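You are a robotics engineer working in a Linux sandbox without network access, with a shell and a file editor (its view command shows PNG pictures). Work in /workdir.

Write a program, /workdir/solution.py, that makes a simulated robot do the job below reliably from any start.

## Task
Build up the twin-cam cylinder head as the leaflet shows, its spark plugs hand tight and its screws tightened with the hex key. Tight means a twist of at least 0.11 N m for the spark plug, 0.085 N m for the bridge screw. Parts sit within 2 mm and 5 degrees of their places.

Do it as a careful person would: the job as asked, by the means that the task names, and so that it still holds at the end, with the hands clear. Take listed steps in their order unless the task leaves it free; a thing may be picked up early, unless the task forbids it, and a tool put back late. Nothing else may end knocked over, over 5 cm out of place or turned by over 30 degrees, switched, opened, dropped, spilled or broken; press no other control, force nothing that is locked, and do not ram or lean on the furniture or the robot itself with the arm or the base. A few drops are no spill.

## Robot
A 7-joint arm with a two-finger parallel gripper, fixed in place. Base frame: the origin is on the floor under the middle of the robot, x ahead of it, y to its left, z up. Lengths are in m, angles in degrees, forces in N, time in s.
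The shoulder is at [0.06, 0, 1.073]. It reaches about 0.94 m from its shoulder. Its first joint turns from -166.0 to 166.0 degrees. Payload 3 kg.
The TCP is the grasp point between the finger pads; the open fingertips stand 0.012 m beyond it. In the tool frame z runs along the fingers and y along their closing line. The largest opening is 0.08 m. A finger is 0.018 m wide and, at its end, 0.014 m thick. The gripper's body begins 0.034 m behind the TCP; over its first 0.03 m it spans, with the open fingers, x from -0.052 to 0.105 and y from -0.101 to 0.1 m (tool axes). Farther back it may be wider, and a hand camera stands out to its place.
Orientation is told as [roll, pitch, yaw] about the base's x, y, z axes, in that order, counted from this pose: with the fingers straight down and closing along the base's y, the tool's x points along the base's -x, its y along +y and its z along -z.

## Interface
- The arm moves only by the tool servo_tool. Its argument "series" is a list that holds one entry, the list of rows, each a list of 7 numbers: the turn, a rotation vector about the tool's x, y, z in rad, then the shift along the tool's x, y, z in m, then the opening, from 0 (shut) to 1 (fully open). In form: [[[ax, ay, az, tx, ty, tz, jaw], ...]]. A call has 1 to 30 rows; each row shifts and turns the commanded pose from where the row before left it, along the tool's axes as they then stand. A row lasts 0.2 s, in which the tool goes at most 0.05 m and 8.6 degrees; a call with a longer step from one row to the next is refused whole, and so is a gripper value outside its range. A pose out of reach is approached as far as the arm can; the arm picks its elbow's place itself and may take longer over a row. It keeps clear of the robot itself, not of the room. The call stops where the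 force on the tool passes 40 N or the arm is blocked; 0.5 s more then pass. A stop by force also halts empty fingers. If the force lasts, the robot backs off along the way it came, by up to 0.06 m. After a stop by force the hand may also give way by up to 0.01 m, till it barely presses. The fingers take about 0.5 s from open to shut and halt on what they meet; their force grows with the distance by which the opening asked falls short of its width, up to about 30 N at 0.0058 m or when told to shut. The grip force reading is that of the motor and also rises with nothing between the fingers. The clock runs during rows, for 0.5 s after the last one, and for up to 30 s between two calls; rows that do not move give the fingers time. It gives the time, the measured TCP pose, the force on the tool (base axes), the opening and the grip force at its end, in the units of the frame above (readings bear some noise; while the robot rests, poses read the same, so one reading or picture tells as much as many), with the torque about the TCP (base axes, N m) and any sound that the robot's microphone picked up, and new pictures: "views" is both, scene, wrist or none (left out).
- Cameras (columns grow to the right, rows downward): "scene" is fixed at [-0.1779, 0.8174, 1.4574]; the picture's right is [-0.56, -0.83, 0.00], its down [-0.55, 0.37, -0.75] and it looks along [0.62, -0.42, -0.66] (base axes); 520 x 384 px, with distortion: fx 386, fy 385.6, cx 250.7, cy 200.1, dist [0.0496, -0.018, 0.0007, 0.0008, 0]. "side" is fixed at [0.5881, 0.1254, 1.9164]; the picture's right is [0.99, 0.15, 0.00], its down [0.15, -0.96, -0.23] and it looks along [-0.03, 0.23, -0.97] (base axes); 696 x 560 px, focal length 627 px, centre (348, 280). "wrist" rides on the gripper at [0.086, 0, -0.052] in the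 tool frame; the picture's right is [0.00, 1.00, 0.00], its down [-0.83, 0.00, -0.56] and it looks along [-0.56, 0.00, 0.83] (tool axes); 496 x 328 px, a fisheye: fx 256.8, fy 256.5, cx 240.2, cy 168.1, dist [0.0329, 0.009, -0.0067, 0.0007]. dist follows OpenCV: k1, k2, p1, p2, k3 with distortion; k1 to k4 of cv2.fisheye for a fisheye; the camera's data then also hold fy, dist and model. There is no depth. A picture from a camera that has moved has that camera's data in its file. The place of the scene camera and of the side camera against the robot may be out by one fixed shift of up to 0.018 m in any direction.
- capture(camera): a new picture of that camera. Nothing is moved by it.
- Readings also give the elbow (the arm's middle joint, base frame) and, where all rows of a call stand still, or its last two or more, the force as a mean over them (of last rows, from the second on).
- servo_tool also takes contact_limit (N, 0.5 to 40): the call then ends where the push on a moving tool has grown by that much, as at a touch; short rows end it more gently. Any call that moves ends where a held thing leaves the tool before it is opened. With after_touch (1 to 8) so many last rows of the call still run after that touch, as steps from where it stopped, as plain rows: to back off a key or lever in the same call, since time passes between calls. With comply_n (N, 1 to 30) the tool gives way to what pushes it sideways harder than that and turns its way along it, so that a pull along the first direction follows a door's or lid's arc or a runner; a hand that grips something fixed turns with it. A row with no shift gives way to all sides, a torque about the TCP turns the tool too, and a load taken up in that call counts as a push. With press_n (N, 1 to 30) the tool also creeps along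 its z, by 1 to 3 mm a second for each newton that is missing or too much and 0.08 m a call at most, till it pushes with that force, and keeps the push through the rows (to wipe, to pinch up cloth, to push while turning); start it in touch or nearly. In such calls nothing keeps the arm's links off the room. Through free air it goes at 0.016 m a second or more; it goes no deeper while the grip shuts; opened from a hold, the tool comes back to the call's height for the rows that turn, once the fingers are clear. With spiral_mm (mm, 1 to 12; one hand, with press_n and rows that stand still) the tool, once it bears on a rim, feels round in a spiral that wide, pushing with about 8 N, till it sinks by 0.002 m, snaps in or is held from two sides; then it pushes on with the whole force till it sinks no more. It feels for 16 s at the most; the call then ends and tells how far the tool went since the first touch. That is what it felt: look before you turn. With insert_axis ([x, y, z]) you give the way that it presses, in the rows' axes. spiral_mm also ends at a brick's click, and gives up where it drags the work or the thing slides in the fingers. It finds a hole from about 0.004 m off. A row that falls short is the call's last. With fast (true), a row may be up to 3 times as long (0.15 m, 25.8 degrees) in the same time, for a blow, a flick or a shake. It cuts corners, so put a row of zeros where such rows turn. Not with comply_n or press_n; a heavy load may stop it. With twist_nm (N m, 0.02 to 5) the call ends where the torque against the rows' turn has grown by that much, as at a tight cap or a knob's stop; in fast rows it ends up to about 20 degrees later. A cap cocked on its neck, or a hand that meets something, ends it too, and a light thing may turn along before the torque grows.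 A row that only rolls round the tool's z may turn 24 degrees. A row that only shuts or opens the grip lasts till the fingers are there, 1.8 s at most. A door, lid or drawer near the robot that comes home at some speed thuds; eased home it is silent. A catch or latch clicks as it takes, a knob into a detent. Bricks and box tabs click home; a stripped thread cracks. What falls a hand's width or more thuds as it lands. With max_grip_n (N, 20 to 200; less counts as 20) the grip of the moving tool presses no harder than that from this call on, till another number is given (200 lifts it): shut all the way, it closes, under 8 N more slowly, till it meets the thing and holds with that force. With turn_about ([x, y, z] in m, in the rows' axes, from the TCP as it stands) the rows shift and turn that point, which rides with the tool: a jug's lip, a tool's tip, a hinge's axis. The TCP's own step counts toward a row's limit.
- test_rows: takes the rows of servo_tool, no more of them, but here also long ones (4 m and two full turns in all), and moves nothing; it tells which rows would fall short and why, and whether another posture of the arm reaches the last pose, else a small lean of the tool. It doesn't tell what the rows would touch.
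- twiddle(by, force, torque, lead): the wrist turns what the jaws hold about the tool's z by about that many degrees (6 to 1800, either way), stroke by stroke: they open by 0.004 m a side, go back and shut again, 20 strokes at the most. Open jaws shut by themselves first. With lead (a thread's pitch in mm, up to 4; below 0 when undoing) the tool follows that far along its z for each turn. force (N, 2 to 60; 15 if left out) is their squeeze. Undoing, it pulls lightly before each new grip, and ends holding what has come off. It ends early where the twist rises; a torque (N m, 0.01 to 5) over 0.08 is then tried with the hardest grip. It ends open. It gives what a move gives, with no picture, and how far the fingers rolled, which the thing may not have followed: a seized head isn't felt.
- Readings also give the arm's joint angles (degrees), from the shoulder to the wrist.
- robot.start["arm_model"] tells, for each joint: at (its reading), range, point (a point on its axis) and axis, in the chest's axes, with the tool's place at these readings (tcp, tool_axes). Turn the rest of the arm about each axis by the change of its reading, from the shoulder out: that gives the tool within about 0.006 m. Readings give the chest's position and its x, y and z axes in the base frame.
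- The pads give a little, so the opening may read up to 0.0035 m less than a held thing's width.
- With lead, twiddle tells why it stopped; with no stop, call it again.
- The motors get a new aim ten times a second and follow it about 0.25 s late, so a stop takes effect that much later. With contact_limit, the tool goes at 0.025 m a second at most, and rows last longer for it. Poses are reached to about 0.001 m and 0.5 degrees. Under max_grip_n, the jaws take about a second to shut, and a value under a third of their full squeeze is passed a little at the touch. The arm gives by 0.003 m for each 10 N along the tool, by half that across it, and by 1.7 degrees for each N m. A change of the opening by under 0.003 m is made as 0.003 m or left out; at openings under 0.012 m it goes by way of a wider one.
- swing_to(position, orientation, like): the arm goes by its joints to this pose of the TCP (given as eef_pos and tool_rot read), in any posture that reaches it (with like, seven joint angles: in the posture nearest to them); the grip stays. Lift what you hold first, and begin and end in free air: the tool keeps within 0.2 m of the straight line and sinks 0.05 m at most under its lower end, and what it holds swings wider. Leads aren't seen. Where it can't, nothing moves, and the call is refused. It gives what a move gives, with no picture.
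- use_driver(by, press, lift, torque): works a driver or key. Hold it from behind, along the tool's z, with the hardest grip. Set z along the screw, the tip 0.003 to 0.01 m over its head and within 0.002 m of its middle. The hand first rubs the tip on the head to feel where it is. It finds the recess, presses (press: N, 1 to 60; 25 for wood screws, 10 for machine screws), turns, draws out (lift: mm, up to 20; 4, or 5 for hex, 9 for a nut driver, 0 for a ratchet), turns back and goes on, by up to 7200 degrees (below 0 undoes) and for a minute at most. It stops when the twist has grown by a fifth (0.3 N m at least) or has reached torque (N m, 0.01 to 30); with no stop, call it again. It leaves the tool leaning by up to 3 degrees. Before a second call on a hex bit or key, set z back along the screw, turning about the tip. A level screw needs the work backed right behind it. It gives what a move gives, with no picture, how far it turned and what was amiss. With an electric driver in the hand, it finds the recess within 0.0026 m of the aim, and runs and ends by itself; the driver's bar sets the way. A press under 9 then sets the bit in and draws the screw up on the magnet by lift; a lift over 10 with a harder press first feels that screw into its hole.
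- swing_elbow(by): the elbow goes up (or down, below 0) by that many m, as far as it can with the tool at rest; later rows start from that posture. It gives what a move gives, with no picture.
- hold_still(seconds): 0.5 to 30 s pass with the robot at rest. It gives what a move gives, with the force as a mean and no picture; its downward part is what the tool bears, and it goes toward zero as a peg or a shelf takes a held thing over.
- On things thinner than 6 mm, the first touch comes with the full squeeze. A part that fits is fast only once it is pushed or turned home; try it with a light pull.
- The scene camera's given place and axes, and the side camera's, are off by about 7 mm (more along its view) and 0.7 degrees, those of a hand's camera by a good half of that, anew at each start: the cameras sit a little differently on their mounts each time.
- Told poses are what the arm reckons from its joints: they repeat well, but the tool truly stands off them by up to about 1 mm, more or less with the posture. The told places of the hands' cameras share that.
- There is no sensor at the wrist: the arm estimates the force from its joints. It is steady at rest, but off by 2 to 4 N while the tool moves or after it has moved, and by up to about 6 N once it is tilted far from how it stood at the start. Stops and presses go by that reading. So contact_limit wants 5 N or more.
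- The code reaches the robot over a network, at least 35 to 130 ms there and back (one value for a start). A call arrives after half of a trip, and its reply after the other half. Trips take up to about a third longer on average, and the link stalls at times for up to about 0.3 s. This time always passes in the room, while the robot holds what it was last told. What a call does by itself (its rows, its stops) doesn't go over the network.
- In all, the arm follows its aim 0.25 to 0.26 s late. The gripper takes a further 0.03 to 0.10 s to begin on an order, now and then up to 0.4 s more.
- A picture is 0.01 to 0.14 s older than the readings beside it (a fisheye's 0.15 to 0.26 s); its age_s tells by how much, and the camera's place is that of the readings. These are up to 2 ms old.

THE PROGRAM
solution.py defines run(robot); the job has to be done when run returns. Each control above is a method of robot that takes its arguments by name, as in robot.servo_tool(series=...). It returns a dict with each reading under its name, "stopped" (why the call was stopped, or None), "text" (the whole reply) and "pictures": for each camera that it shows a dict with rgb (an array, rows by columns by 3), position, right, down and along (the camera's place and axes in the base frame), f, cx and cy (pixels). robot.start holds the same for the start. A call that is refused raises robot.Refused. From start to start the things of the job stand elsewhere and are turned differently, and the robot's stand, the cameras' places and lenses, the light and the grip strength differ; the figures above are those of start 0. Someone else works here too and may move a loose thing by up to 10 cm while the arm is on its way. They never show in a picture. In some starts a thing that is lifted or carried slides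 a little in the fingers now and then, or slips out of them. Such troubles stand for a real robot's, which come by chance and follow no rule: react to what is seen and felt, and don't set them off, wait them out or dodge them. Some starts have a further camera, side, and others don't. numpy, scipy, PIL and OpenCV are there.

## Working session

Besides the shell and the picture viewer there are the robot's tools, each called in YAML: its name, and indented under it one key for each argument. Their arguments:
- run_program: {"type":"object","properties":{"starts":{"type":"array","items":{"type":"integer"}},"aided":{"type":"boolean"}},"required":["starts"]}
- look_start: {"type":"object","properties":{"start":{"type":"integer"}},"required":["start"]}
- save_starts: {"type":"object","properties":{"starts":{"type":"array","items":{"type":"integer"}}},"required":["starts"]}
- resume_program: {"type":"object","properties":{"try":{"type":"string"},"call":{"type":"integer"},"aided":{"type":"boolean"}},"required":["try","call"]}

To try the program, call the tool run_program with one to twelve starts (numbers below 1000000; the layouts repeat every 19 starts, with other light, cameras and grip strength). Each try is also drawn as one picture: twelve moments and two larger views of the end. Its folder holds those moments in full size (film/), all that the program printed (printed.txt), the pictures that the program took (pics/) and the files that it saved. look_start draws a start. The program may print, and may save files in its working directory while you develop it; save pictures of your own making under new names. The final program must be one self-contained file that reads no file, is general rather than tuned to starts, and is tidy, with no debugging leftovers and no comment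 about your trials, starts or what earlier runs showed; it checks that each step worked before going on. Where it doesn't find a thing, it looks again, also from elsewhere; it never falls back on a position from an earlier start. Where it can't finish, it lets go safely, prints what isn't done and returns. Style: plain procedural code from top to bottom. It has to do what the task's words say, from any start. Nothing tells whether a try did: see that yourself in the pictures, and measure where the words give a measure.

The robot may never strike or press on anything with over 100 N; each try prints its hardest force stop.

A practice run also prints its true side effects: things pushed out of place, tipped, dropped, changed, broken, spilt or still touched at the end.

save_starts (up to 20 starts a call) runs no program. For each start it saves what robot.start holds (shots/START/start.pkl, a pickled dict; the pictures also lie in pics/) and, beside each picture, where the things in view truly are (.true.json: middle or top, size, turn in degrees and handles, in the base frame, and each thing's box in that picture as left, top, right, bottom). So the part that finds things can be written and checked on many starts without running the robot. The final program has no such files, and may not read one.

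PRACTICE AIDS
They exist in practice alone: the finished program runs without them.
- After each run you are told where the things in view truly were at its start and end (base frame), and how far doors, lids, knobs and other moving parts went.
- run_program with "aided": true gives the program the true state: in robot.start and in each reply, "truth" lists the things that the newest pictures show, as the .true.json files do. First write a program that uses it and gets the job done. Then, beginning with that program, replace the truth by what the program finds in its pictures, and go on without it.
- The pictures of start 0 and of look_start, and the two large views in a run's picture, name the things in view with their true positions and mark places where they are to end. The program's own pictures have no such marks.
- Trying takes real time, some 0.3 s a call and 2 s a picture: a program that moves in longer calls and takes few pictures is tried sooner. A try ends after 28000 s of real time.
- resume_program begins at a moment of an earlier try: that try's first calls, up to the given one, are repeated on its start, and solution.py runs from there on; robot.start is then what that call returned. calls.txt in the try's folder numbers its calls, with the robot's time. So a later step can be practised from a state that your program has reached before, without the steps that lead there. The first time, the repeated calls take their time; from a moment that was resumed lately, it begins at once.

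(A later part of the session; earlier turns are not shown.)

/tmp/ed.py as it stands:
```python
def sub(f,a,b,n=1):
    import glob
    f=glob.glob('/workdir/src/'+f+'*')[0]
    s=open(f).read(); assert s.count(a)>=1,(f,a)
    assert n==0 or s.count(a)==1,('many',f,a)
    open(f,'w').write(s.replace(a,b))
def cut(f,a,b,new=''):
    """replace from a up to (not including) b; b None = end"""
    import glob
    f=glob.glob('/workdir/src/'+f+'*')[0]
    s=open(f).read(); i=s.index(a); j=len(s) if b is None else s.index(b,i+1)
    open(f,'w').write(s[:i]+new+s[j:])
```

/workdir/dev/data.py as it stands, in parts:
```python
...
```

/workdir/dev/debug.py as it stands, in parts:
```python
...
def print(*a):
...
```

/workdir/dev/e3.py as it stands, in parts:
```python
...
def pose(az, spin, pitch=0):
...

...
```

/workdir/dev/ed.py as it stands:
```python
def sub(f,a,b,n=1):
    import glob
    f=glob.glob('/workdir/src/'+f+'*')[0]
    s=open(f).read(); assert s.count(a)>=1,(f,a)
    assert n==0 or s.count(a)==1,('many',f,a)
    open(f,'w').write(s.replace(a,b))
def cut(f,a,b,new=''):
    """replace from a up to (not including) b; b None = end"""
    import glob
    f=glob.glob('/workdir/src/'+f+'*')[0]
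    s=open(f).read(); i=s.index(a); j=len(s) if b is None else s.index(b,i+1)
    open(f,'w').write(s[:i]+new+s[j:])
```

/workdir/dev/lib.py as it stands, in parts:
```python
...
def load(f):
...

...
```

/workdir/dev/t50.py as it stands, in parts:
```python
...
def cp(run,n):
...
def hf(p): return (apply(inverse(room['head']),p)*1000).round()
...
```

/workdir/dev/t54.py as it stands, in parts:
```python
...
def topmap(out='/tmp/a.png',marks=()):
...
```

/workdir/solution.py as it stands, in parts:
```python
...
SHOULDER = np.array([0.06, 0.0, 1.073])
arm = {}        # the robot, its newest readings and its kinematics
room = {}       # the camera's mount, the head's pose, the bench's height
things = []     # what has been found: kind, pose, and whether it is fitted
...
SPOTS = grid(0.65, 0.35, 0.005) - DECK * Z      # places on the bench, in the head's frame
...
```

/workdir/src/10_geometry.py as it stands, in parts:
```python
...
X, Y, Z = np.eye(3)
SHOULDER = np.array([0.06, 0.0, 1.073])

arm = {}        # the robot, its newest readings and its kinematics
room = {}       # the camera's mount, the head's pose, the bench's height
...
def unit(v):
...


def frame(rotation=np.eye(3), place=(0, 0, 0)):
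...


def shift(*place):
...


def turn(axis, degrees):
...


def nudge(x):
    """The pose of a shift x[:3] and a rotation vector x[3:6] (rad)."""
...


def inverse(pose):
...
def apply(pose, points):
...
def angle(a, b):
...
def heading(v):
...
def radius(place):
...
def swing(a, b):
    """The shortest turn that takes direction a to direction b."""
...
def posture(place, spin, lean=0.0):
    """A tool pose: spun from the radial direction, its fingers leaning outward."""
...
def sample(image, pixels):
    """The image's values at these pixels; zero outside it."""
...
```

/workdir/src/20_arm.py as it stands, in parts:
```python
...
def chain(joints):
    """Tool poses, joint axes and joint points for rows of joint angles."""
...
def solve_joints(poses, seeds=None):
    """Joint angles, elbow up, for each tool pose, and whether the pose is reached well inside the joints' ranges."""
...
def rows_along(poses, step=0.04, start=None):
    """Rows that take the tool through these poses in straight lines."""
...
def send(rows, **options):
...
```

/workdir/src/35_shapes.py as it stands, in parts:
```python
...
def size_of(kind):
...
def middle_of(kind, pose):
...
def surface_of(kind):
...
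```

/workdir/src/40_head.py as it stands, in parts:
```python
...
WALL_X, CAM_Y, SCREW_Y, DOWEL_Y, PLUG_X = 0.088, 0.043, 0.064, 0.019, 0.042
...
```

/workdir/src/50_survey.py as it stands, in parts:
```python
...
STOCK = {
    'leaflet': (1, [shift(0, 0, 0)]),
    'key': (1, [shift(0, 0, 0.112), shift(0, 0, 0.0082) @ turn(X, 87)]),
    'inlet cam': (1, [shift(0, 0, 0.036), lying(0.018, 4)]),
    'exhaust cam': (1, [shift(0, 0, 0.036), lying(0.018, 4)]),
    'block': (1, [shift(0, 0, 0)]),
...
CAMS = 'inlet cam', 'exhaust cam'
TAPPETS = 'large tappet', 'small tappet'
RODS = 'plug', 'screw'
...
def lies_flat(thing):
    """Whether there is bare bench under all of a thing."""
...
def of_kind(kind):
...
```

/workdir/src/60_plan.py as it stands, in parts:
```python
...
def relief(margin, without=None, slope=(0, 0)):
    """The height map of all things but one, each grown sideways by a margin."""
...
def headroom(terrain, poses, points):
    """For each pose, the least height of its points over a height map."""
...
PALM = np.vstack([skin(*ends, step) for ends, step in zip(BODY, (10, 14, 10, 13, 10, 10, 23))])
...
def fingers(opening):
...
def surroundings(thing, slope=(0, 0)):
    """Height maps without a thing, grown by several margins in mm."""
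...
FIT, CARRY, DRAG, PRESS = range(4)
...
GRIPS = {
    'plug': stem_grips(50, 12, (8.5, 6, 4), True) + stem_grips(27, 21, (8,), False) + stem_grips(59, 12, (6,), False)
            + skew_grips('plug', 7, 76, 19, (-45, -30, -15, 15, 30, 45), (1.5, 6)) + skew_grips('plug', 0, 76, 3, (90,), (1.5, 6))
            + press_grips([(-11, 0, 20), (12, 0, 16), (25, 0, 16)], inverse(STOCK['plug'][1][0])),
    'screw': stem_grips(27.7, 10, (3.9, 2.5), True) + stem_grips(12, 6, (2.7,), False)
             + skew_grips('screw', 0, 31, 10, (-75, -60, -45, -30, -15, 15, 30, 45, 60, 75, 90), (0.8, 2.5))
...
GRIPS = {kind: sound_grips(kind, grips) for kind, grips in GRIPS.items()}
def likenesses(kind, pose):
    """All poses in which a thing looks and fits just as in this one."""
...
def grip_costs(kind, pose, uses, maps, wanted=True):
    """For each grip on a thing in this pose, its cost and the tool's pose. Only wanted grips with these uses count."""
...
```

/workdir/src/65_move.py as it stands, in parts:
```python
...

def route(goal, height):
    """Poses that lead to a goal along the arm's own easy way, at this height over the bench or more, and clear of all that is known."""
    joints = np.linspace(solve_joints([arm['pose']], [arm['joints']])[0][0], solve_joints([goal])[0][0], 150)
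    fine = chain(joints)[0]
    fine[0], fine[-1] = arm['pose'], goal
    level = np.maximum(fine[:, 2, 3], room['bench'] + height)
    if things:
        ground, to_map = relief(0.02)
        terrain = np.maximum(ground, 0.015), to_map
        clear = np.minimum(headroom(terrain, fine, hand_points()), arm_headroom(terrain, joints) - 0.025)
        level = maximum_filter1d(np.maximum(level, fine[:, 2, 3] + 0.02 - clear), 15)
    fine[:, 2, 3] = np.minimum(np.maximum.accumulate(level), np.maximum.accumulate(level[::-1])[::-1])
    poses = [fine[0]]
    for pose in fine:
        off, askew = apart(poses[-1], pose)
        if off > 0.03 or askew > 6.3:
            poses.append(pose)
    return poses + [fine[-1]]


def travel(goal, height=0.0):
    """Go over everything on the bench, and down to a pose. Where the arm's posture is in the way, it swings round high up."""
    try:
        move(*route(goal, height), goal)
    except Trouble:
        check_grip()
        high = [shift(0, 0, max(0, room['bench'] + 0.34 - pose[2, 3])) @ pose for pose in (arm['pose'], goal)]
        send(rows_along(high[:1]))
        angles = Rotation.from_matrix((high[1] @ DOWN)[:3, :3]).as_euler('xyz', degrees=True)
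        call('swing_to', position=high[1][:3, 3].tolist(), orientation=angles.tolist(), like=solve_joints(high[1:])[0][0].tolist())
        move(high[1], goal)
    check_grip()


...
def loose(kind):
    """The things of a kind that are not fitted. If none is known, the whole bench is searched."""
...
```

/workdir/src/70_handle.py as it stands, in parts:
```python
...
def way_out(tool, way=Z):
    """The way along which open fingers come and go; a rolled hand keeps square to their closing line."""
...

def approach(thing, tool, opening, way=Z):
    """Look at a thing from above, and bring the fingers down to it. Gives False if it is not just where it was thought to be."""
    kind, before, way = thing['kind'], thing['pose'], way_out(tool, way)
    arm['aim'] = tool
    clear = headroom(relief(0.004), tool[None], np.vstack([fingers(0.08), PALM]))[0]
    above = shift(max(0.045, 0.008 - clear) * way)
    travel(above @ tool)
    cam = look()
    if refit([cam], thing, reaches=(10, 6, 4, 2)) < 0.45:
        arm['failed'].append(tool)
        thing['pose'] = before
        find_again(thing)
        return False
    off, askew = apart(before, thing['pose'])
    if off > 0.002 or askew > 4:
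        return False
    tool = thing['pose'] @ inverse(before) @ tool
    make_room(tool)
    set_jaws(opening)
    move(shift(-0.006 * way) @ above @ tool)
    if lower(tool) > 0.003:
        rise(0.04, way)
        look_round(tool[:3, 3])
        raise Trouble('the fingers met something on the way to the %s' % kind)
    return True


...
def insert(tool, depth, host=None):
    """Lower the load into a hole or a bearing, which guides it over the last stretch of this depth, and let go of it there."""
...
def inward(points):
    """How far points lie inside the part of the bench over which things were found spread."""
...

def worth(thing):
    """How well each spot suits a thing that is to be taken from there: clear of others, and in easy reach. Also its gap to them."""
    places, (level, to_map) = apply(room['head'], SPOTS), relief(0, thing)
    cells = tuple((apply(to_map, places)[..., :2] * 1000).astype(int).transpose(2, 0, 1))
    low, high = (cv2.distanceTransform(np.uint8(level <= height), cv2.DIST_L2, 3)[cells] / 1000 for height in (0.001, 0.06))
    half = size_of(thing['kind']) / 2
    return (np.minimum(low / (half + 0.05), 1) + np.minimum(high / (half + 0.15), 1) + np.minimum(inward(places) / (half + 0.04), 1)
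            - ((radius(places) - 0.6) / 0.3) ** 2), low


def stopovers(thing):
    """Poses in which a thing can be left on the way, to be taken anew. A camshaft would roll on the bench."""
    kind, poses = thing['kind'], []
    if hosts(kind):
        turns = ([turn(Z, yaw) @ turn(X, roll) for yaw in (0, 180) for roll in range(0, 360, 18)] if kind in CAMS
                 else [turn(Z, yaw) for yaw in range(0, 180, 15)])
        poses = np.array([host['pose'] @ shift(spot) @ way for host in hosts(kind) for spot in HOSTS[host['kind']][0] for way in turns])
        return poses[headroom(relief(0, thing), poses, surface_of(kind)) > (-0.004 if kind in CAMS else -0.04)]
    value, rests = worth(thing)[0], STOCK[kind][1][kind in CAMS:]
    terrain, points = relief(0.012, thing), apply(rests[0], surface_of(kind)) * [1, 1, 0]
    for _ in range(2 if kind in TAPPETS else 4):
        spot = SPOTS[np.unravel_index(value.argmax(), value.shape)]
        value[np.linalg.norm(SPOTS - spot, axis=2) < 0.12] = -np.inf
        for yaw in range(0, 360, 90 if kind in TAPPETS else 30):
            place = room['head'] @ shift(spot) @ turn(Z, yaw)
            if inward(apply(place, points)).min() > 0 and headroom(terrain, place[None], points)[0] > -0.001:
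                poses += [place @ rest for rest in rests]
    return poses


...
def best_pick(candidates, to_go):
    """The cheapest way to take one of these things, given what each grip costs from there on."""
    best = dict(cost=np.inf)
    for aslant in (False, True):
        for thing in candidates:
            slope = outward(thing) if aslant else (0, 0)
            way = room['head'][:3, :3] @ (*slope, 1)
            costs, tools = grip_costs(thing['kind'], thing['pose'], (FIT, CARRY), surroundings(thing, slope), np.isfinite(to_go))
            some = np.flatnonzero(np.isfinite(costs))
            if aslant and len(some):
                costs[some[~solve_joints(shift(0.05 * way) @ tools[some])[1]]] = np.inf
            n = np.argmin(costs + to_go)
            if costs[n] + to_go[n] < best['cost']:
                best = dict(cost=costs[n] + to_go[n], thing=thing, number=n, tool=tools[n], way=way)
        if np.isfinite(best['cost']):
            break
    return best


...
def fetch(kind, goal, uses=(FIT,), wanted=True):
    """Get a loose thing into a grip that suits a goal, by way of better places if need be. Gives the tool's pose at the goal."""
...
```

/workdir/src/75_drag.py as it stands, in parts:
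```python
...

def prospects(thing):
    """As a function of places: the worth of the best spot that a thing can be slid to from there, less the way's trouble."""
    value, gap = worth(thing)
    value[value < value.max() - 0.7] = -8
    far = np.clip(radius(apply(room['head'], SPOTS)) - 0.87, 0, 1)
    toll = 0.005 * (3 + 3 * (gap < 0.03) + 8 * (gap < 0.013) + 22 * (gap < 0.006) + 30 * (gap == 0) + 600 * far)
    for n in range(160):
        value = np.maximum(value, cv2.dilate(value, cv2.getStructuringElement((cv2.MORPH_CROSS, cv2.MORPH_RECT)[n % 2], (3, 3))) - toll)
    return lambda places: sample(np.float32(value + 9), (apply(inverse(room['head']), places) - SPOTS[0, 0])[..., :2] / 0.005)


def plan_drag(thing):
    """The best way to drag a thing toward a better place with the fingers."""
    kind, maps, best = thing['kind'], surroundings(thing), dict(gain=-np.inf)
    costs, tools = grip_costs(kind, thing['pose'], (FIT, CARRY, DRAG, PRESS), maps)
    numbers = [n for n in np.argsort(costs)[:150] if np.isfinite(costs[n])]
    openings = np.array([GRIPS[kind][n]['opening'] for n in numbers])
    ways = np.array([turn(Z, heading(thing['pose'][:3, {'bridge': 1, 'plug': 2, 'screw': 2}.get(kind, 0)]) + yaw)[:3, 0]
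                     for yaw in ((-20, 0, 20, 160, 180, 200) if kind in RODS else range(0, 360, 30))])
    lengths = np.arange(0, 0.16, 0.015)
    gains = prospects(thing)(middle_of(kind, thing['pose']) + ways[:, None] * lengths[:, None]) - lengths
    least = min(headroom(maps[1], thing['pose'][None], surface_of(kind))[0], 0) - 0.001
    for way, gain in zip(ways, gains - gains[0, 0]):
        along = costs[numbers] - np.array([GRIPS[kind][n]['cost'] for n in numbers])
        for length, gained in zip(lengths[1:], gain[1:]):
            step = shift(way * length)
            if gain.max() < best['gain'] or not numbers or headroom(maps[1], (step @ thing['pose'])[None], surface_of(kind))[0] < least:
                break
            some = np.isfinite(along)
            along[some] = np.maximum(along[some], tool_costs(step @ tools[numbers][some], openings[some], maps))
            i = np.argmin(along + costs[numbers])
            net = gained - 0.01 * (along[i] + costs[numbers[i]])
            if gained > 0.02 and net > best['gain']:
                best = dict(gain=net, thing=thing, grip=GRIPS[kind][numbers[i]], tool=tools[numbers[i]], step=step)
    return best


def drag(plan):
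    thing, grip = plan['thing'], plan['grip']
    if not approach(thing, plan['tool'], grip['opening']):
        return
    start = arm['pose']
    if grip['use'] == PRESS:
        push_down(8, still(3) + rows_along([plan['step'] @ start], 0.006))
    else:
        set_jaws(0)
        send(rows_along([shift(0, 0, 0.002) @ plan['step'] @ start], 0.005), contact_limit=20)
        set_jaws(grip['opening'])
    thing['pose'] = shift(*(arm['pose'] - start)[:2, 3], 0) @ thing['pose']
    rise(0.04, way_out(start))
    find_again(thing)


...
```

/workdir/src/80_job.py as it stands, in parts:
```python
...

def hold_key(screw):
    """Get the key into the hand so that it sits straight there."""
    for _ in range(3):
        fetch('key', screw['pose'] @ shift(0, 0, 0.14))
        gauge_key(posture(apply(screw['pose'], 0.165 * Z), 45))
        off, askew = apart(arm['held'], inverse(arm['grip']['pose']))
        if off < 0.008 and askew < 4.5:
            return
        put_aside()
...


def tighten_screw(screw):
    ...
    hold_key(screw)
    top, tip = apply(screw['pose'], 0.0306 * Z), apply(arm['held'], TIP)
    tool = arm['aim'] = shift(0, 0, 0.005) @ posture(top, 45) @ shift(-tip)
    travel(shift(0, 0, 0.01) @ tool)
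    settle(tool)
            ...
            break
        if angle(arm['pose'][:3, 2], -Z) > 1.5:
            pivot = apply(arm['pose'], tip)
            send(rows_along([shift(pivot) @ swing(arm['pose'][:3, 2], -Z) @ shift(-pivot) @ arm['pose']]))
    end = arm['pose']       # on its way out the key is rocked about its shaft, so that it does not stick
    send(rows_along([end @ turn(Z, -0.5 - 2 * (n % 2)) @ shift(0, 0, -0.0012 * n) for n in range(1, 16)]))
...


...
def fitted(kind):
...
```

```bash
cd /workdir && python3 - <<'E'
import sys; sys.path.insert(0,'dev')
from ed import *
sub('75',"""    thing['pose'] = shift(*(arm['pose'] - start)[:2, 3], 0) @ thing['pose']
""","""    thing['pose'] = shift(*(arm['pose'] - start)[:2, 3], 0) @ thing['pose']
    arm['failed'].append(start)
""")
E
cat > dev/fake.py <<'E'
# offline dry run of the job's logic with perfect perception
from t50 import *
import t50, lib, os, traceback
G=lib.__dict__
def hs(p):
    h=inverse(room['head'])@p; return '(%d,%d,%d|%.1f %.1f %.1f)'%(*(h[:3,3]*1000),*h[:3,2])
OUT=[]
def say(*a): OUT.append(' '.join(map(str,a)))
def fsend(rows,**o):
    P=arm['pose']; tr=[]
    for r in rows:
        P=P@frame(place=r[3:6])@nudge([0,0,0,*r[:3]]); tr.append(P)
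    j,ok=solve_joints([P],[arm['joints']])
    if not ok[0]:
        j,ok=solve_joints([P])
        if not ok[0]:
            miss=np.linalg.norm(chain(j)[0][0,:3,3]-P[:3,3])
            if miss>0.006: say('UNREACH%.0f'%(miss*1000),hs(P),[f.name for f in traceback.extract_stack()[-5:-1]])
    arm.update(pose=P,joints=j[0],opening=max(arm['jaw']*0.08,arm['width'] if arm['load'] else 0))
    return dict(stopped=None)
def fcall(name,**k):
    if name in('twiddle','use_driver'):
        if name=='use_driver': arm['pose']=shift(0,0,-0.0117)@arm['pose']
        return dict(stopped='twist')
    say(name); return dict(stopped=None)
def fgrasp(thing,n):
    g=GRIPS[thing['kind']][n]; arm.update(load=thing,grip=g,number=n,held=inverse(g['pose']),width=g['width'],opening=g['width'],jaw=0)
    say(thing['kind'][:3]+('' if g['use']==FIT else '~'))
def flower(goal,limit=6):
    fsend(rows_along([goal])); return 0.003-0.003*(limit==6)+arm['pose'][2,3]-goal[2,3] if limit!=6 else 0.0
def ffind(thing):
    k=thing['kind']
    if k in TAPPETS+RODS+('bridge',):
        m=middle_of(k,thing['pose']); a=thing['pose'][:3,2]
        if k in TAPPETS: thing['pose']=shift(*m[:2],room['bench'])@frame(room['head'][:3,:3])
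        if k in RODS and m[2]<room['bench']+0.014 and lies_flat(thing): thing['pose']=shift(*m[:2],room['bench'])@turn(Z,heading(a))@STOCK[k][1][0]
def wrapf(name,f):
    o=G[name]
    def g(*a):
        f(*a); return o(*a)
    G[name]=g
G.update(send=fsend,call=fcall,look=lambda *a:None,refit=lambda *a,**k:1.0,gauge=lambda c:0.0,grasp=fgrasp,lower=flower,find_again=ffind,locate=lambda *a:1.0,
         sits=lambda t,s:True,fit_roll=lambda *a:0,is_seated=lambda *a:True,print=lambda *a:say('PRINT',*a))
wrapf('drag',lambda p:say('DRAG%d'%p['grip']['use'],p['thing']['kind'],hf(middle_of(p['thing']['kind'],p['thing']['pose']))[:2],(room['head'][:3,:3].T@p['step'][:3,3]*1000).round()[:2],round(p['gain'],2)))
wrapf('rake',lambda k:say('RAKE',k,[hf(middle_of(k,t['pose']))[:2] for t in loose(k)]))
wrapf('stow',lambda t:say('stow'))
wrapf('set_down',lambda t:say('down',hf(t[:3,3])[:2]))
wrapf('pick_up',lambda p:say('ASLANT') if abs(p['way'][:2]).max()>0.1 else 0)
_bs=G['best_stroke']
def bs(k,h):
    p=_bs(k,h)
    if arm['load'] and arm['load']['kind']=='key': say('s%.2f'%p['gain'])
    return p
G['best_stroke']=bs
SRC={0:'027_start0',1:'026_start20',2:'027_start2',3:'027_start22',4:'027_start23',5:'027_start24',6:'027_start25',7:'027_start26',8:'027_start27',9:'027_start28',10:'026_start29',11:'027_start30',12:'027_start31',14:'027_start14'}
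def first_cp(run): return min(n for n in (int(x.split('_')[-1][:-4]) for x in glob.glob('/workdir/runs/'+run+'/cp_*.pkl')) if n>30)
for d in sorted(glob.glob('/workdir/runs/0[23]*')):
    if int(d.split('/')[-1][:3])>=28 and len(glob.glob(d+'/cp_*.pkl'))>5 and os.path.exists(d+'/cp_0.pkl'): SRC[int(d.split('start')[-1])%19]=d.split('/')[-1]
if __name__=='__main__':
  for l in sys.argv[1:]:
    run=l if '_' in l else SRC.get(int(l))
    if run: cp(run,first_cp(run))
    else:
        cp(SRC[0],first_cp(SRC[0])); m=room['mount']; r,t=pickle.load(open(f'/workdir/dev/det/{l}.pkl','rb')); room.update(r); things[:]=t
        for x in things: x.pop('mapped',None)
        if not of_kind('key'): print(l,'no key'); continue
        room['key yaw']=heading(of_kind('key')[0]['pose'][:3,0]); room['spread']=apply(inverse(room['head']),[middle_of(x['kind'],x['pose']) for x in things])[:,:2]
        arm['pose']=posture(room['head'][:3,3]+0.2*Z,0)
    t0=time.time(); OUT.clear(); arm['width']=0
    try: G['build'](); G['wind_up']()
    except (Lost,Trouble) as e: say('LOST',e)
    except Exception: say(traceback.format_exc())
    print(l,round(time.time()-t0),'s:',' '.join(OUT),flush=True)
E
cd dev; export OMP_NUM_THREADS=1 OPENBLAS_NUM_THREADS=1; (timeout 570 python3 fake.py 0 1 2 3 4 5 6 > /tmp/f1 2>&1 & timeout 570 python3 fake.py 7 8 9 10 11 12 14 > /tmp/f2 2>&1; wait); cat /tmp/f1 /tmp/f2 | cut -c1-1500
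```

```text
0 69 s: plu plu~ down [-285. -170.] plu lar lar lar lar sma sma sma sma inl exh bri DRAG3 bridge [442. -43.] [-150.  -12.] 0.28 bri scr scr scr~ down [-290. -144.] scr RAKE screw [array([102., 124.])] key~ stow key s0.04 s0.10 s0.11 s0.06 stow swing_elbow scr~ down [-299. -150.] scr key PRINT Trying again: there is no room to put the key down PRINT Trying again: there is no room to put the key down PRINT Trying again: there is no room to put the key down PRINT Trying again: there is no room to put the key down PRINT Trying again: there is no room to put the key down PRINT Trying again: there is no room to put the key down LOST a step failed again and again
1 68 s: plu~ down [-280. -119.] plu swing_elbow swing_elbow PRINT Trying again: there is no room for the arm swing_elbow swing_elbow PRINT Trying again: there is no room for the arm plu~ down [-263. -129.] plu lar lar lar lar sma sma sma sma inl exh bri bri scr scr~ down [-364. -120.] scr scr~ down [-373. -132.] scr scr~ down [-375. -133.] scr key~ stow key stow key~ stow
2 111 s: plu~ down [-391. -160.] plu plu~ down [-378. -140.] plu lar lar lar lar sma sma sma sma inl exh bri bri scr scr RAKE screw [array([ 59., 101.]), array([375.,  82.])] key s0.09 stow scr~ down [-285.  -74.] scr RAKE screw [array([ 59., 101.])] key s0.07 s0.13 s0.14 s0.08 stow scr~ down [-292.  -85.] scr key stow
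3 56 s: plu DRAG3 plug [  40. -115.] [-150.   -4.] 0.5 plu~ down [-295.  -72.] plu lar lar lar lar sma sma sma sma inl stow inl exh bri bri scr scr~ down [-405. -156.] scr scr~ down [-405. -156.] scr scr~ down [-394. -149.] scr key stow
4 67 s: plu~ down [-428.  -80.] plu ASLANT UNREACH11 (529,-46,16|0.7 0.1 -0.7) ['pick_up', 'approach', 'travel', 'move'] swing_elbow UNREACH11 (529,-46,16|0.7 0.1 -0.7) ['g', 'pick_up', 'approach', 'set_jaws'] UNREACH8 (524,-46,10|0.7 0.1 -0.7) ['g', 'pick_up', 'approach', 'move'] plu~ down [-414.  -74.] plu lar lar lar lar sma sma sma sma inl~ stow inl exh bri DRAG3 bridge [241.  35.] [-15. -73.] 0.1 bri scr~ down [-445.  -39.] scr scr~ down [-434.  -44.] scr scr~ down [-434.  -45.] scr DRAG3 screw [125.  11.] [ 59. -68.] 0.28 scr key stow
5 75 s: plu~ down [-265. -135.] plu plu~ down [-265. -135.] plu lar lar lar lar sma sma sma sma inl stow inl exh bri bri scr~ down [-251. -175.] scr scr~ down [-242. -160.] scr scr~ down [-245. -164.] scr DRAG3 screw [-145.  -25.] [  6. -14.] -0.06 RAKE screw [array([-140.,  -39.])] key s0.13 stow scr~ down [-244. -165.] scr key stow
7 69 s: plu~ down [-409. -130.] plu plu~ down [356. 203.] plu lar lar lar lar sma sma sma sma inl exh DRAG3 bridge [ -4. 147.] [148. -25.] 0.31 bri DRAG3 bridge [160. -24.] [ 25. 133.] 0.19 bri swing_elbow swing_elbow PRINT Trying again: there is no room for the arm scr scr~ down [-340. -114.] scr scr~ down [-340. -114.] scr scr~ down [-330. -120.] scr key stow
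8 327 s: plu plu~ down [398. -45.] plu lar lar lar lar sma sma sma sma inl stow inl stow inl stow inl stow inl exh DRAG3 bridge [116. 151.] [-120.   -3.] 0.11 DRAG3 bridge [188. -12.] [  3. -30.] 0.03 bri down [-315. -162.] bri DRAG3 bridge [ -4. 147.] [-60.  -2.] 0.0 swing_elbow DRAG3 bridge [-64. 146.] [-15.  -0.] -0.08 swing_elbow RAKE bridge [array([-79., 145.])] key s0.04 s0.01 s0.02 s0.02 s0.01 s0.02 s0.00 stow RAKE bridge [array([-84., 109.])] PRINT Trying again: the bridge lies where neither the hand nor the key gets at it RAKE bridge [array([-84., 109.])] PRINT Trying again: the bridge lies where neither the hand nor the key gets at it RAKE bridge [array([-84., 109.])] PRINT Trying again: the bridge lies where neither the hand nor the key gets at it RAKE bridge [array([-84., 109.])] PRINT Trying again: the bridge lies where neither the hand nor the key gets at it RAKE bridge [array([-84., 109.])] PRINT Trying again: the bridge lies where neither the hand nor the key gets at it RAKE bridge [array([-84., 109.])] PRINT Trying again: the bridge lies where neither the hand nor the key gets at it LOST a step failed again and again
9 65 s: plu plu~ down [-265. -150.] plu lar lar lar lar down [-394. -114.] lar sma sma sma sma DRAG2 inlet cam [-162.  -42.] [-34. -50.] -0.01 inl stow inl stow inl exh bri DRAG3 bridge [170.  22.] [ 70. -26.] 0.09 bri scr scr scr~ down [-394. -120.] scr scr~ down [-400. -129.] scr key~ stow key stow key~ stow
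10 41 s: plu plu lar lar lar lar sma sma sma sma inl exh bri bri scr scr scr~ down [-390. -139.] scr scr~ down [-379. -144.] scr key~ stow key stow key~ stow
11 50 s: plu~ down [255. -51.] plu plu~ down [245. -45.] plu lar lar lar lar sma sma sma sma inl exh DRAG3 bridge [286. 101.] [ -58. -122.] 0.16 bri DRAG3 bridge [175.  73.] [ 50. -34.] 0.03 bri scr scr scr~ down [-400. -127.] scr scr~ down [-404. -129.] scr key stow
```

```bash
cd /workdir/dev; export OMP_NUM_THREADS=1 OPENBLAS_NUM_THREADS=1; (timeout 400 python3 fake.py 12 14 13 15 16 17 18 > /tmp/f1 2>&1 & cat > t57.py <<'E'
from fake import *
import fake
cp(SRC[0],first_cp(SRC[0])); arm['width']=0
def stop(*a): raise SystemExit
_p=G['put_aside']
def pa(*a):
    try: _p(*a)
    except Trouble:
        pickle.dump((arm,room,things,a),open('/tmp/s0.pkl','wb')); print(' '.join(OUT)); traceback.print_stack(); raise SystemExit
G['put_aside']=pa
G['build']()
E
timeout 400 python3 t57.py 2>&1 | tail -20; wait); cat /tmp/f1 | cut -c1-1200
```

```text
  File "/workdir/dev/t57.py", line 11, in <module>
    G['build']()
  File "/workdir/src/80_job.py", line 198, in build
    screw['tight'] = screw.get('tight') or any(persist(tighten_screw, screw) for _ in range(3))
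  File "/workdir/src/80_job.py", line 198, in <genexpr>
    screw['tight'] = screw.get('tight') or any(persist(tighten_screw, screw) for _ in range(3))
  File "/workdir/src/80_job.py", line 33, in persist
    return step(*arguments)
  File "/workdir/src/80_job.py", line 156, in tighten_screw
    hold_key(screw)
  File "/workdir/src/80_job.py", line 145, in hold_key
    fetch('key', screw['pose'] @ shift(0, 0, 0.14))
  File "/workdir/src/70_handle.py", line 300, in fetch
    put_aside(to_go)
  File "/workdir/dev/t57.py", line 9, in pa
    pickle.dump((arm,room,things,a),open('/tmp/s0.pkl','wb')); print(' '.join(OUT)); traceback.print_stack(); raise SystemExit
plu plu~ down [-285. -170.] plu lar lar lar lar sma sma sma sma inl exh bri DRAG3 bridge [442. -43.] [-150.  -12.] 0.28 bri scr scr scr~ down [-290. -144.] scr RAKE screw [array([102., 124.])] key~ stow key s0.04 s0.10 s0.11 s0.06 stow swing_elbow scr~ down [-299. -150.] scr key
12 67 s: plu plu~ down [-291. -149.] plu lar lar lar lar sma sma sma sma inl exh bri DRAG3 bridge [ 88. 131.] [142. -48.] 0.21 bri scr swing_elbow swing_elbow PRINT Trying again: there is no room for the arm scr~ down [-391. -125.] scr scr~ down [-262. -125.] scr scr~ down [-389. -113.] scr key~ stow key stow key~ stow
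14 64 s: plu~ down [427. 205.] plu plu~ down [436. 205.] plu lar lar lar lar sma sma sma sma inl stow inl exh bri bri scr scr~ down [-251. -175.] scr scr~ down [-245. -164.] scr scr~ down [438. 151.] scr key stow
13 no key
15 50 s: plu plu~ down [-426. -165.] plu lar lar lar lar sma sma sma sma inl exh bri DRAG3 bridge [  45. -162.] [-147.  -29.] 0.25 bri scr scr scr~ down [-430.  -84.] scr swing_elbow scr~ down [-423.  -94.] scr key~ stow key stow key~ stow
16 66 s: plu~ down [-294. -156.] plu plu~ down [-275. -149.] plu lar lar lar lar sma sma sma sma inl exh bri DRAG3 bridge [152. 135.] [ 66. -36.] 0.01 swing_elbow bri scr scr scr~ down [-416.  -95.] scr DRAG3 screw [ -91. -105.] [  7. -13.] 0.01 scr~ down [-284.  -81.] scr key~ stow key stow key~ stow
17 no key
18 45 s: plu plu lar lar lar lar~ down [-280. -151.] lar sma sma sma sma inl exh bri down [-338. -112.] bri DRAG3 bridge [181.  34.] [ 25. -16.] 0.02 bri scr scr scr scr~ down [-386. -130.] scr key~ stow key stow key~ stow
```

```bash
cd /workdir/dev; export OMP_NUM_THREADS=1 OPENBLAS_NUM_THREADS=1; cat > t58.py <<'E'
from t54 import *
a,r,t,(to_go,)=pickle.load(open('/tmp/s0.pkl','rb')); arm.update(a); room.update(r); things[:]=t
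print(to_go.round(1), arm['number'], hf(arm['pose'][:3,3]))
print(apply(inverse(room['head']),SHOULDER))
for s in fitted('screw'):
    c,tools=grip_costs('key',s['pose']@shift(0,0,0.14),(FIT,),surroundings(None))
    print(hf(s['pose'][:3,3]),s.get('tight'),radius(s['pose'][:3,3]),c[np.isfinite(c)])
    tools=likenesses('key',s['pose']@shift(0,0,0.14))@GRIPS['key'][0]['pose']
    j,ok=solve_joints(tools); print(j.round(),ok)
print([ (round(np.degrees(np.arcsin(inverse(g['pose'])[0,2]))),g['width'],g['use']) for g in GRIPS['key']])
E
python3 t58.py
```

```text
[inf inf inf inf inf inf inf inf inf inf inf inf inf inf inf inf inf inf inf inf inf inf inf inf inf inf inf inf inf inf] 1 [ 88. -64. 165.]
[-0.10758865 -0.71831126  0.25120322]
[-88. -64.  21.] True 0.6546044172248597 [0. 0.]
[[ 43.  23.  -0. 100.   0.  57.  88.]
 [ 43.  23.   0. 100.  -0.  57. -92.]] [ True  True]
[-88.  64.  21.] True 0.7825564683768769 [0. 0.]
[[ 43.  53.  -0.  50.  -0.  77.  89.]
 [ 43.  53.   0.  50.  -0.  77. -91.]] [ True  True]
[ 88. -64.  21.] True 0.6829188434213348 [0. 0.]
[[  28.   28.   -0.   92.    0.   60.   73.]
 [  28.   28.    0.   92.   -0.   60. -107.]] [ True  True]
[88. 64. 21.] None 0.8063906186508655 []
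[[  31.   65.    0.   29.   -0.   85.   76.]
 [  31.   65.    0.   29.   -0.   85. -104.]] [False False]
[(0, 0.0165, 0), (0, 0.0165, 0), (-15, 0.0165, 1), (-15, 0.0165, 1), (-30, 0.0165, 1), (-30, 0.0165, 1), (-43, 0.0165, 1), (-43, 0.0165, 1), (-53, 0.0165, 1), (-53, 0.0165, 1), (0, 0.0735, 1), (0, 0.0735, 1), (-15, 0.0735, 1), (15, 0.0735, 1), (15, 0.0735, 1), (-15, 0.0735, 1), (-30, 0.0735, 1), (30, 0.0735, 1), (30, 0.0735, 1), (-30, 0.0735, 1), (-43, 0.0735, 1), (43, 0.0735, 1), (43, 0.0735, 1), (-43, 0.0735, 1), (-53, 0.0735, 1), (-53, 0.0735, 1), (-55, 0.0735, 1), (-45, 0.0735, 1), (-45, 0.0735, 1), (-55, 0.0735, 1)]
```

```bash
cd /workdir; ls runs; grep -l use_driver runs/*/calls.txt; cd dev; export OMP_NUM_THREADS=1; cat > t59.py <<'E'
from pl import *
print(arm['model']['range'])
for l in range(19):
    r,t=pickle.load(open(f'/workdir/dev/det/{l}.pkl','rb'))
    print(l,apply(inverse(r['head']),SHOULDER).round(3),np.sort([radius(apply(r['head'],(x,y,0))) for x in (-WALL_X,WALL_X) for y in (-SCREW_Y,SCREW_Y)]).round(3))
E
python3 t59.py
```

```text
002_start1
003_start2
004_start2
005_start0
005_start2
005_start4
005_start8
006_start2
007_start0
008_start0
009_start0
010_start0
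011_start0
012_start0
013_start0
014_start0
015_start0
016_start0
017_start0
018_start19
018_start20
018_start21
018_start22
018_start23
018_start24
018_start25
018_start26
018_start27
018_start28
019_start29
019_start30
019_start31
019_start32
019_start33
019_start34
019_start35
019_start36
019_start37
019_start38
019_start41
019_start43
020_start46
020_start47
021_start0
021_start2
021_start33
021_start43
022_start0
023_start0
024_start0
025_start14
026_start14
026_start20
026_start29
027_start0
027_start14
027_start2
027_start22
027_start23
027_start24
027_start25
027_start26
027_start27
027_start28
027_start30
027_start31
runs/016_start0/calls.txt
runs/017_start0/calls.txt
runs/025_start14/calls.txt
runs/026_start20/calls.txt
runs/026_start29/calls.txt
runs/027_start14/calls.txt
runs/027_start22/calls.txt
runs/027_start24/calls.txt
runs/027_start30/calls.txt
[[-164.0, 164.0], [-99.0, 99.0], [-164.0, 164.0], [6.0, 174.0], [-164.0, 164.0], [-33.0, 179.0], [-209.0, 119.0]]
0 [-0.108 -0.718  0.251] [0.655 0.683 0.783 0.806]
1 [-0.107 -0.669  0.251] [0.605 0.636 0.733 0.758]
2 [-0.152 -0.6    0.252] [0.54  0.587 0.667 0.706]
3 [-0.    -0.6    0.252] [0.543 0.543 0.67  0.67 ]
4 [-0.259 -0.518  0.251] [0.485 0.571 0.606 0.677]
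5 [ 0.091 -0.667  0.252] [0.603 0.629 0.731 0.753]
6 [ 0.092 -0.567  0.251] [0.503 0.535 0.631 0.656]
7 [ 0.201 -0.399  0.252] [0.354 0.443 0.477 0.546]
8 [ 0.091 -0.668  0.251] [0.604 0.629 0.732 0.753]
9 [-0.1   -0.65   0.251] [0.586 0.615 0.714 0.738]
10 [-0.101 -0.65   0.251] [0.586 0.616 0.714 0.739]
11 [-0.058 -0.619  0.251] [0.556 0.574 0.684 0.698]
12 [-0.058 -0.617  0.251] [0.554 0.572 0.682 0.697]
13 [-0.057 -0.518  0.251] [0.455 0.477 0.583 0.6  ]
14 [ 0.302 -0.499  0.251] [0.485 0.585 0.603 0.686]
15 [-0.15  -0.6    0.251] [0.54  0.587 0.667 0.706]
16 [-0.157 -0.618  0.251] [0.558 0.605 0.685 0.724]
17 [ 0.091 -0.568  0.251] [0.504 0.535 0.632 0.657]
18 [-0.1   -0.65   0.251] [0.586 0.615 0.714 0.738]
```

```bash
cd /workdir; grep -n "use_driver" runs/016_start0/calls.txt runs/017_start0/calls.txt | cut -c1-200 | head -40; cut -c1-220 runs/017_start0/printed.txt | tail -40
```

```text
runs/016_start0/calls.txt:322:322 794.0 s use_driver
runs/016_start0/calls.txt:324:324 845.3 s use_driver
runs/016_start0/calls.txt:326:326 892.5 s use_driver
runs/016_start0/calls.txt:328:328 901.8 s use_driver
runs/017_start0/calls.txt:322:322 794.0 s use_driver
runs/017_start0/calls.txt:324:324 845.3 s use_driver
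runs/017_start0/calls.txt:326:326 892.5 s use_driver
runs/017_start0/calls.txt:328:328 901.8 s use_driver
runs/017_start0/calls.txt:336:336 925.6 s use_driver
runs/017_start0/calls.txt:341:341 948.1 s use_driver
runs/017_start0/calls.txt:348:348 973.3 s use_driver
runs/017_start0/calls.txt:355:355 998.8 s use_driver
drv 0.2 head [ 88.3 -65.7 143.8] F [1.4 1.1 0.9] open 16.9 the twist has grown t=926
t: 925.6 | torque: [0.04, -0.05, -0.1] | opening: 0.0169 | gripper_force: 29.8 | turned: 0.0 | stopped: the twist has grown [-0.4, 0.4, -144.9]
drv 0.3 head [ 88.1 -65.  143.6] F [0.4 0.9 2. ] open 16.9 the twist has grown t=948
t: 948.1 | torque: [0.06, 0.06, -0.06] | opening: 0.0169 | gripper_force: 29.3 | turned: 5.0 | stopped: the twist has grown [-0.3, 0.2, -154.0]
drv 0.5 head [ 87.3 -65.1 143.2] F [-0.8  1.1  1.3] open 16.9 the twist has grown t=973
t: 973.3 | torque: [0.02, -0.15, -0.1] | opening: 0.0169 | gripper_force: 29.6 | turned: 20.0 | stopped: the twist has grown [-0.1, 0.5, -162.6]
drv 1.0 head [ 87.4 -65.7 142.8] F [0.7 0.2 2.5] open 16.9 the grip bears no more twist t=999
t: 998.8 | torque: [0.19, 0.16, -0.06] | opening: 0.0169 | gripper_force: 30.6 | turned: 5.0 | stopped: the grip bears no more twist [-0.6, 0.9, -172.0]
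```

```bash
cd /workdir && python3 - <<'E'
import sys; sys.path.insert(0,'dev')
from ed import *
sub('10',"""SHOULDER = np.array([0.06, 0.0, 1.073])
""","""SHOULDER = np.array([0.06, 0.0, 1.073])
STRETCH = 0.716                 # from the shoulder to the wrist, with the elbow nearly straight
""")
sub('65','''def route(goal, height):''','''def raised(poses, joints, levels):
    """These poses, which the arm reaches with these joint angles, at higher levels; drawn in where they would be out of reach."""
    steps = np.maximum(0, levels - poses[:, 2, 3])[:, None] * Z
    wrists = chain(joints)[2][:, 5] - SHOULDER + steps
    steps[:, :2] = -1.1 * unit(wrists[:, :2]) * np.maximum(0, np.linalg.norm(wrists, axis=1) - STRETCH)[:, None]
    return np.array([shift(step) @ pose for step, pose in zip(steps, poses)])


def route(goal, height):''')
sub('65',"""    fine[:, 2, 3] = np.minimum(np.maximum.accumulate(level), np.maximum.accumulate(level[::-1])[::-1])
""","""    fine = raised(fine, joints, np.minimum(np.maximum.accumulate(level), np.maximum.accumulate(level[::-1])[::-1]))
""")
sub('65',"""        high = [shift(0, 0, max(0, room['bench'] + 0.34 - pose[2, 3])) @ pose for pose in (arm['pose'], goal)]
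""","""        high = raised(np.array([arm['pose'], goal]), np.array([arm['joints'], *solve_joints([goal])[0]]), room['bench'] + 0.34)
""")
sub('70','''def approach(thing''','''def stand_off(tools, way):
    """The poses from which open fingers come in along a way to these poses of the tool."""
    terrain, points = relief(0.004), np.vstack([fingers(0.08), PALM])
    lifts = np.full(len(tools), 0.045)
    for _ in range(20):
        poses = np.array([shift(lift * way_out(tool, way)) @ tool for lift, tool in zip(lifts, tools)])
        lifts += 0.005 * (headroom(terrain, poses, points) < 0.008)
    return poses


def approach(thing''')
sub('70',"""    kind, before, way = thing['kind'], thing['pose'], way_out(tool, way)
    arm['aim'] = tool
    clear = headroom(relief(0.004), tool[None], np.vstack([fingers(0.08), PALM]))[0]
    above = shift(max(0.045, 0.008 - clear) * way)
""","""    kind, before, above = thing['kind'], thing['pose'], stand_off([tool], way)[0] @ inverse(tool)
    arm['aim'], way = tool, way_out(tool, way)
""")
sub('70',"solve_joints(shift(0.05 * way) @ tools[some])","solve_joints(stand_off(tools[some], way))")
sub('80',"""def hold_key(screw):
    \"\"\"Get the key into the hand so that it sits straight there.\"\"\"
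    for _ in range(3):
        fetch('key', screw['pose'] @ shift(0, 0, 0.14))
""","""def hold_key(screw):
    \"\"\"Get the key into the hand so that it sits straight there.\"\"\"
    for _ in range(3):
        fetch('key', room['head'] @ shift(0, -SCREW_Y, 0.18))
""")
sub('80',"""    tool = arm['aim'] = shift(0, 0, 0.005) @ posture(top, 45) @ shift(-tip)
""","""    tools = [posture(top + 0.005 * Z, 45, lean) @ shift(-tip) for lean in np.arange(0, 5, 0.25)]
    stretches = np.linalg.norm(chain(solve_joints(tools)[0])[2][:, 5] - SHOULDER, axis=1)
    tool = arm['aim'] = tools[np.argmin(np.maximum(stretches, STRETCH))]       # it leans only as much as the reach calls for
""")
sub('80',"""        if angle(arm['pose'][:3, 2], -Z) > 1.5:
            pivot = apply(arm['pose'], tip)
            send(rows_along([shift(pivot) @ swing(arm['pose'][:3, 2], -Z) @ shift(-pivot) @ arm['pose']]))
""","""        if angle(arm['pose'][:3, 2], tool[:3, 2]) > 1.5:
            pivot = apply(arm['pose'], tip)
            send(rows_along([shift(pivot) @ swing(arm['pose'][:3, 2], tool[:3, 2]) @ shift(-pivot) @ arm['pose']]))
""")
E
cd dev; sed -i "s/    say(name); return dict(stopped=None)/    if name=='swing_elbow': arm['joints']=solve_joints([arm['pose']])[0][0]\n    say(name); return dict(stopped=None)/" fake.py
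export OMP_NUM_THREADS=1 OPENBLAS_NUM_THREADS=1; cat > t60.py <<'E'
from t54 import *
cp('027_start0',60)
top=apply(room['head'],(0.088,0.064,0.0207+0.0306+0.009)); tip=np.array([0,0,0.102])
tools = [posture(top + 0.005 * Z, 45, lean) @ shift(-tip) for lean in np.arange(0, 5, 0.25)]
j,ok=solve_joints(tools); print(np.c_[np.arange(0,5,.25),j[:,3],ok,np.linalg.norm(chain(j)[2][:, 5] - SHOULDER, axis=1)*1000].round(1))
print(np.array(arm['model']['point']))
cp('027_start27',60); topmap()
E
python3 t60.py
```

```text
[[  0.   29.    0.  719.4]
 [  0.2  29.    0.  719.4]
 [  0.5  29.    0.  719.4]
 [  0.8  29.    0.  719.4]
 [  1.   29.    0.  719.4]
 [  1.2  29.    0.  719.4]
 [  1.5  29.    0.  719.4]
 [  1.8  30.1   1.  719.2]
 [  2.   34.6   1.  717.8]
 [  2.2  37.4   1.  716.4]
 [  2.5  39.6   1.  715. ]
 [  2.8  41.4   1.  713.7]
 [  3.   43.1   1.  712.3]
 [  3.2  44.6   1.  710.9]
 [  3.5  46.    1.  709.5]
 [  3.8  47.2   1.  708.1]
 [  4.   48.5   1.  706.7]
 [  4.2  49.6   1.  705.4]
 [  4.5  50.7   1.  704. ]
 [  4.8  51.7   1.  702.6]]
[[ 0.06    0.      0.    ]
 [ 0.06    0.      0.    ]
 [-0.0857 -0.0066  0.2803]
 [-0.0127 -0.002   0.3184]
 [ 0.3728  0.0205  0.2462]
 [ 0.3728  0.0205  0.2462]
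 [ 0.4607  0.0255  0.1392]]
```

View /tmp/a.png

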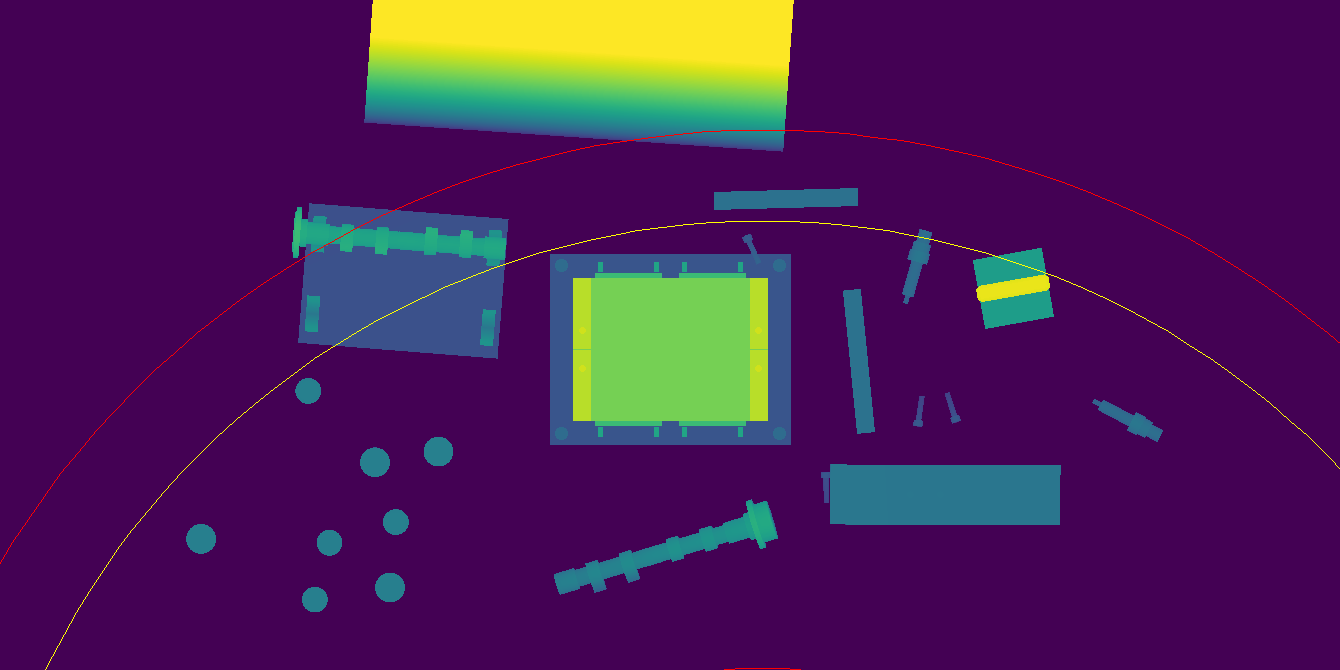

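```bash
cd /workdir && cp -r src /tmp/src_bak1 && python3 - <<'E'
import sys; sys.path.insert(0,'dev')
from ed import *
cut('75','def prospects','def plan_drag','''def carried_over(value, toll):
    """For each spot, the best of these values less the tolls on the way to it."""
    for n in range(160):
        value = np.maximum(value, cv2.dilate(value, cv2.getStructuringElement((cv2.MORPH_CROSS, cv2.MORPH_RECT)[n % 2], (3, 3))) - toll)
    return value


def prospects(thing):
    """As a function of places: how easily a thing can be slid from there to a spot where the hand can take it."""
    kind, maps, places, gap = thing['kind'], surroundings(thing), apply(room['head'], SPOTS), gaps(thing, 0.001)
    rest = max(STOCK[kind][1][kind in CAMS:], key=lambda rest: rest[2, :3] @ thing['pose'][2, :3])
    flat = turn(Z, heading((thing['pose'] @ inverse(rest))[:3, 0])) @ rest
    toll = 0.005 * (3 + 3 * (gap < 0.03) + 8 * (gap < 0.013) + 22 * (gap < 0.006) + 30 * (gap == 0)
                    + 600 * np.clip(radius(places) - 0.87, 0, 1) + 30 * (inward(places) < 0))
    ease = carried_over(-9.0 * (np.linalg.norm((places - middle_of(kind, thing['pose']))[..., :2], axis=2) > 0.005), toll)
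    value = np.full(gap.shape, -8.0)
    for cell in sorted(((row, column) for row, column in np.argwhere(inward(places) > 0.02) if row % 6 == column % 6 == 0), key=lambda cell: -ease[cell]):
        if ease[cell] < (value + ease).max():
            break
        pose = shift(places[cell]) @ flat
        if headroom(maps[8], pose[None], surface_of(kind))[0] > -0.003:
            value[cell] = max(-8, -0.05 * grip_costs(kind, pose, (FIT, CARRY), maps)[0].min())
    value = np.float32(carried_over(value, toll) + 9)
    return lambda places: sample(value, (apply(inverse(room['head']), places) - SPOTS[0, 0])[..., :2] / 0.005)


''')
cut('70','def worth','def stopovers','''def gaps(thing, height):
    """For each spot, how far it is to any other thing that is higher than this."""
    level, to_map = relief(0, thing)
    cells = tuple((apply(to_map @ room['head'], SPOTS)[..., :2] * 1000).astype(int).transpose(2, 0, 1))
    return cv2.distanceTransform(np.uint8(level <= height), cv2.DIST_L2, 3)[cells] / 1000


def worth(thing):
    """How well each spot suits a thing that is to be taken from there: clear of others, and in easy reach."""
    places, half = apply(room['head'], SPOTS), size_of(thing['kind']) / 2
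    return (np.minimum(gaps(thing, 0.001) / (half + 0.05), 1) + np.minimum(gaps(thing, 0.06) / (half + 0.15), 1)
            + np.minimum(inward(places) / (half + 0.04), 1) - ((radius(places) - 0.6) / 0.3) ** 2)


''')
sub('70',"worth(thing)[0], STOCK","worth(thing), STOCK")
E
cd dev; export OMP_NUM_THREADS=1 OPENBLAS_NUM_THREADS=1;  (timeout 570 python3 fake.py 8 4 5 7 9 > /tmp/f1 2>&1 & timeout 570 python3 fake.py 0 2 3 11 16 > /tmp/f2 2>&1; wait); cat /tmp/f1 /tmp/f2 | sed 's/lar lar lar lar sma sma sma sma/T/; s/~ down \[[^]]*\]/~/g' | cut -c1-1100
```

```text
8 85 s: plu plu~ plu T inl stow inl stow inl stow inl stow inl exh DRAG3 bridge [116. 151.] [ 66. -36.] 0.06 bri DRAG3 bridge [188. -12.] [ 27. -12.] 0.02 bri scr scr scr~ scr RAKE screw [array([ 82., 100.])] key s0.34 s0.15 stow scr~ scr key stow
4 67 s: plu~ plu ASLANT swing_elbow plu~ plu T inl~ stow inl exh bri DRAG3 bridge [241.  35.] [-9. 28.] 0.01 bri scr~ scr scr~ scr scr~ scr DRAG3 screw [125.  11.] [ 29. -34.] 0.25 scr key stow
5 78 s: plu~ plu plu~ plu T inl stow inl exh bri bri scr~ scr scr~ scr scr~ scr DRAG3 screw [-145.  -25.] [  6. -14.] -0.06 RAKE screw [array([-140.,  -39.])] key s0.13 stow scr~ scr key stow
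7 61 s: plu~ plu plu~ plu T inl exh DRAG3 bridge [ -4. 147.] [133. -22.] 0.28 bri down [-428. -133.] bri DRAG3 bridge [160. -24.] [44. -8.] 0.05 bri scr scr scr~ scr scr~ scr key stow
9 63 s: plu plu~ plu lar lar lar lar down [-394. -114.] lar sma sma sma sma DRAG2 inlet cam [-162.  -42.] [ -2. -30.] -0.01 inl stow inl stow inl exh bri DRAG3 bridge [170.  22.] [ 42. -15.] 0.05 bri scr scr scr~ scr scr~ scr key~ stow key stow key~ stow
0 100 s: plu plu~ plu T inl exh bri DRAG3 bridge [442. -43.] [-37. -26.] 0.05 RAKE bridge [array([405., -69.])] key~ stow key s0.18 stow bri scr~ scr scr~ scr ASLANT scr~ scr RAKE screw [array([102., 124.])] key s0.04 s0.10 s0.12 s0.10 stow swing_elbow scr~ scr key stow key~ stow
2 120 s: plu~ plu plu~ plu T inl exh bri bri scr scr RAKE screw [array([ 59., 101.]), array([375.,  82.])] key s0.09 stow scr~ scr RAKE screw [array([ 59., 101.])] key s0.07 s0.13 s0.14 s0.08 stow scr~ scr key stow
3 57 s: plu DRAG3 plug [  40. -115.] [ 57. -19.] 0.2 plu~ plu T inl stow inl exh bri bri scr scr~ scr scr~ scr scr~ scr key stow
11 53 s: plu~ plu plu~ plu T inl exh DRAG3 bridge [175.  73.] [ 33. -67.] 0.05 bri DRAG3 bridge [286. 101.] [-41.  19.] 0.01 bri scr scr scr~ scr scr~ scr key stow
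16 57 s: plu~ plu plu~ plu T inl exh bri DRAG3 bridge [152. 135.] [ 66. -36.] -0.01 swing_elbow bri scr scr scr~ scr DRAG3 screw [ -91. -105.] [ 35. -66.] 0.18 scr key~ stow key stow key~ stow
```

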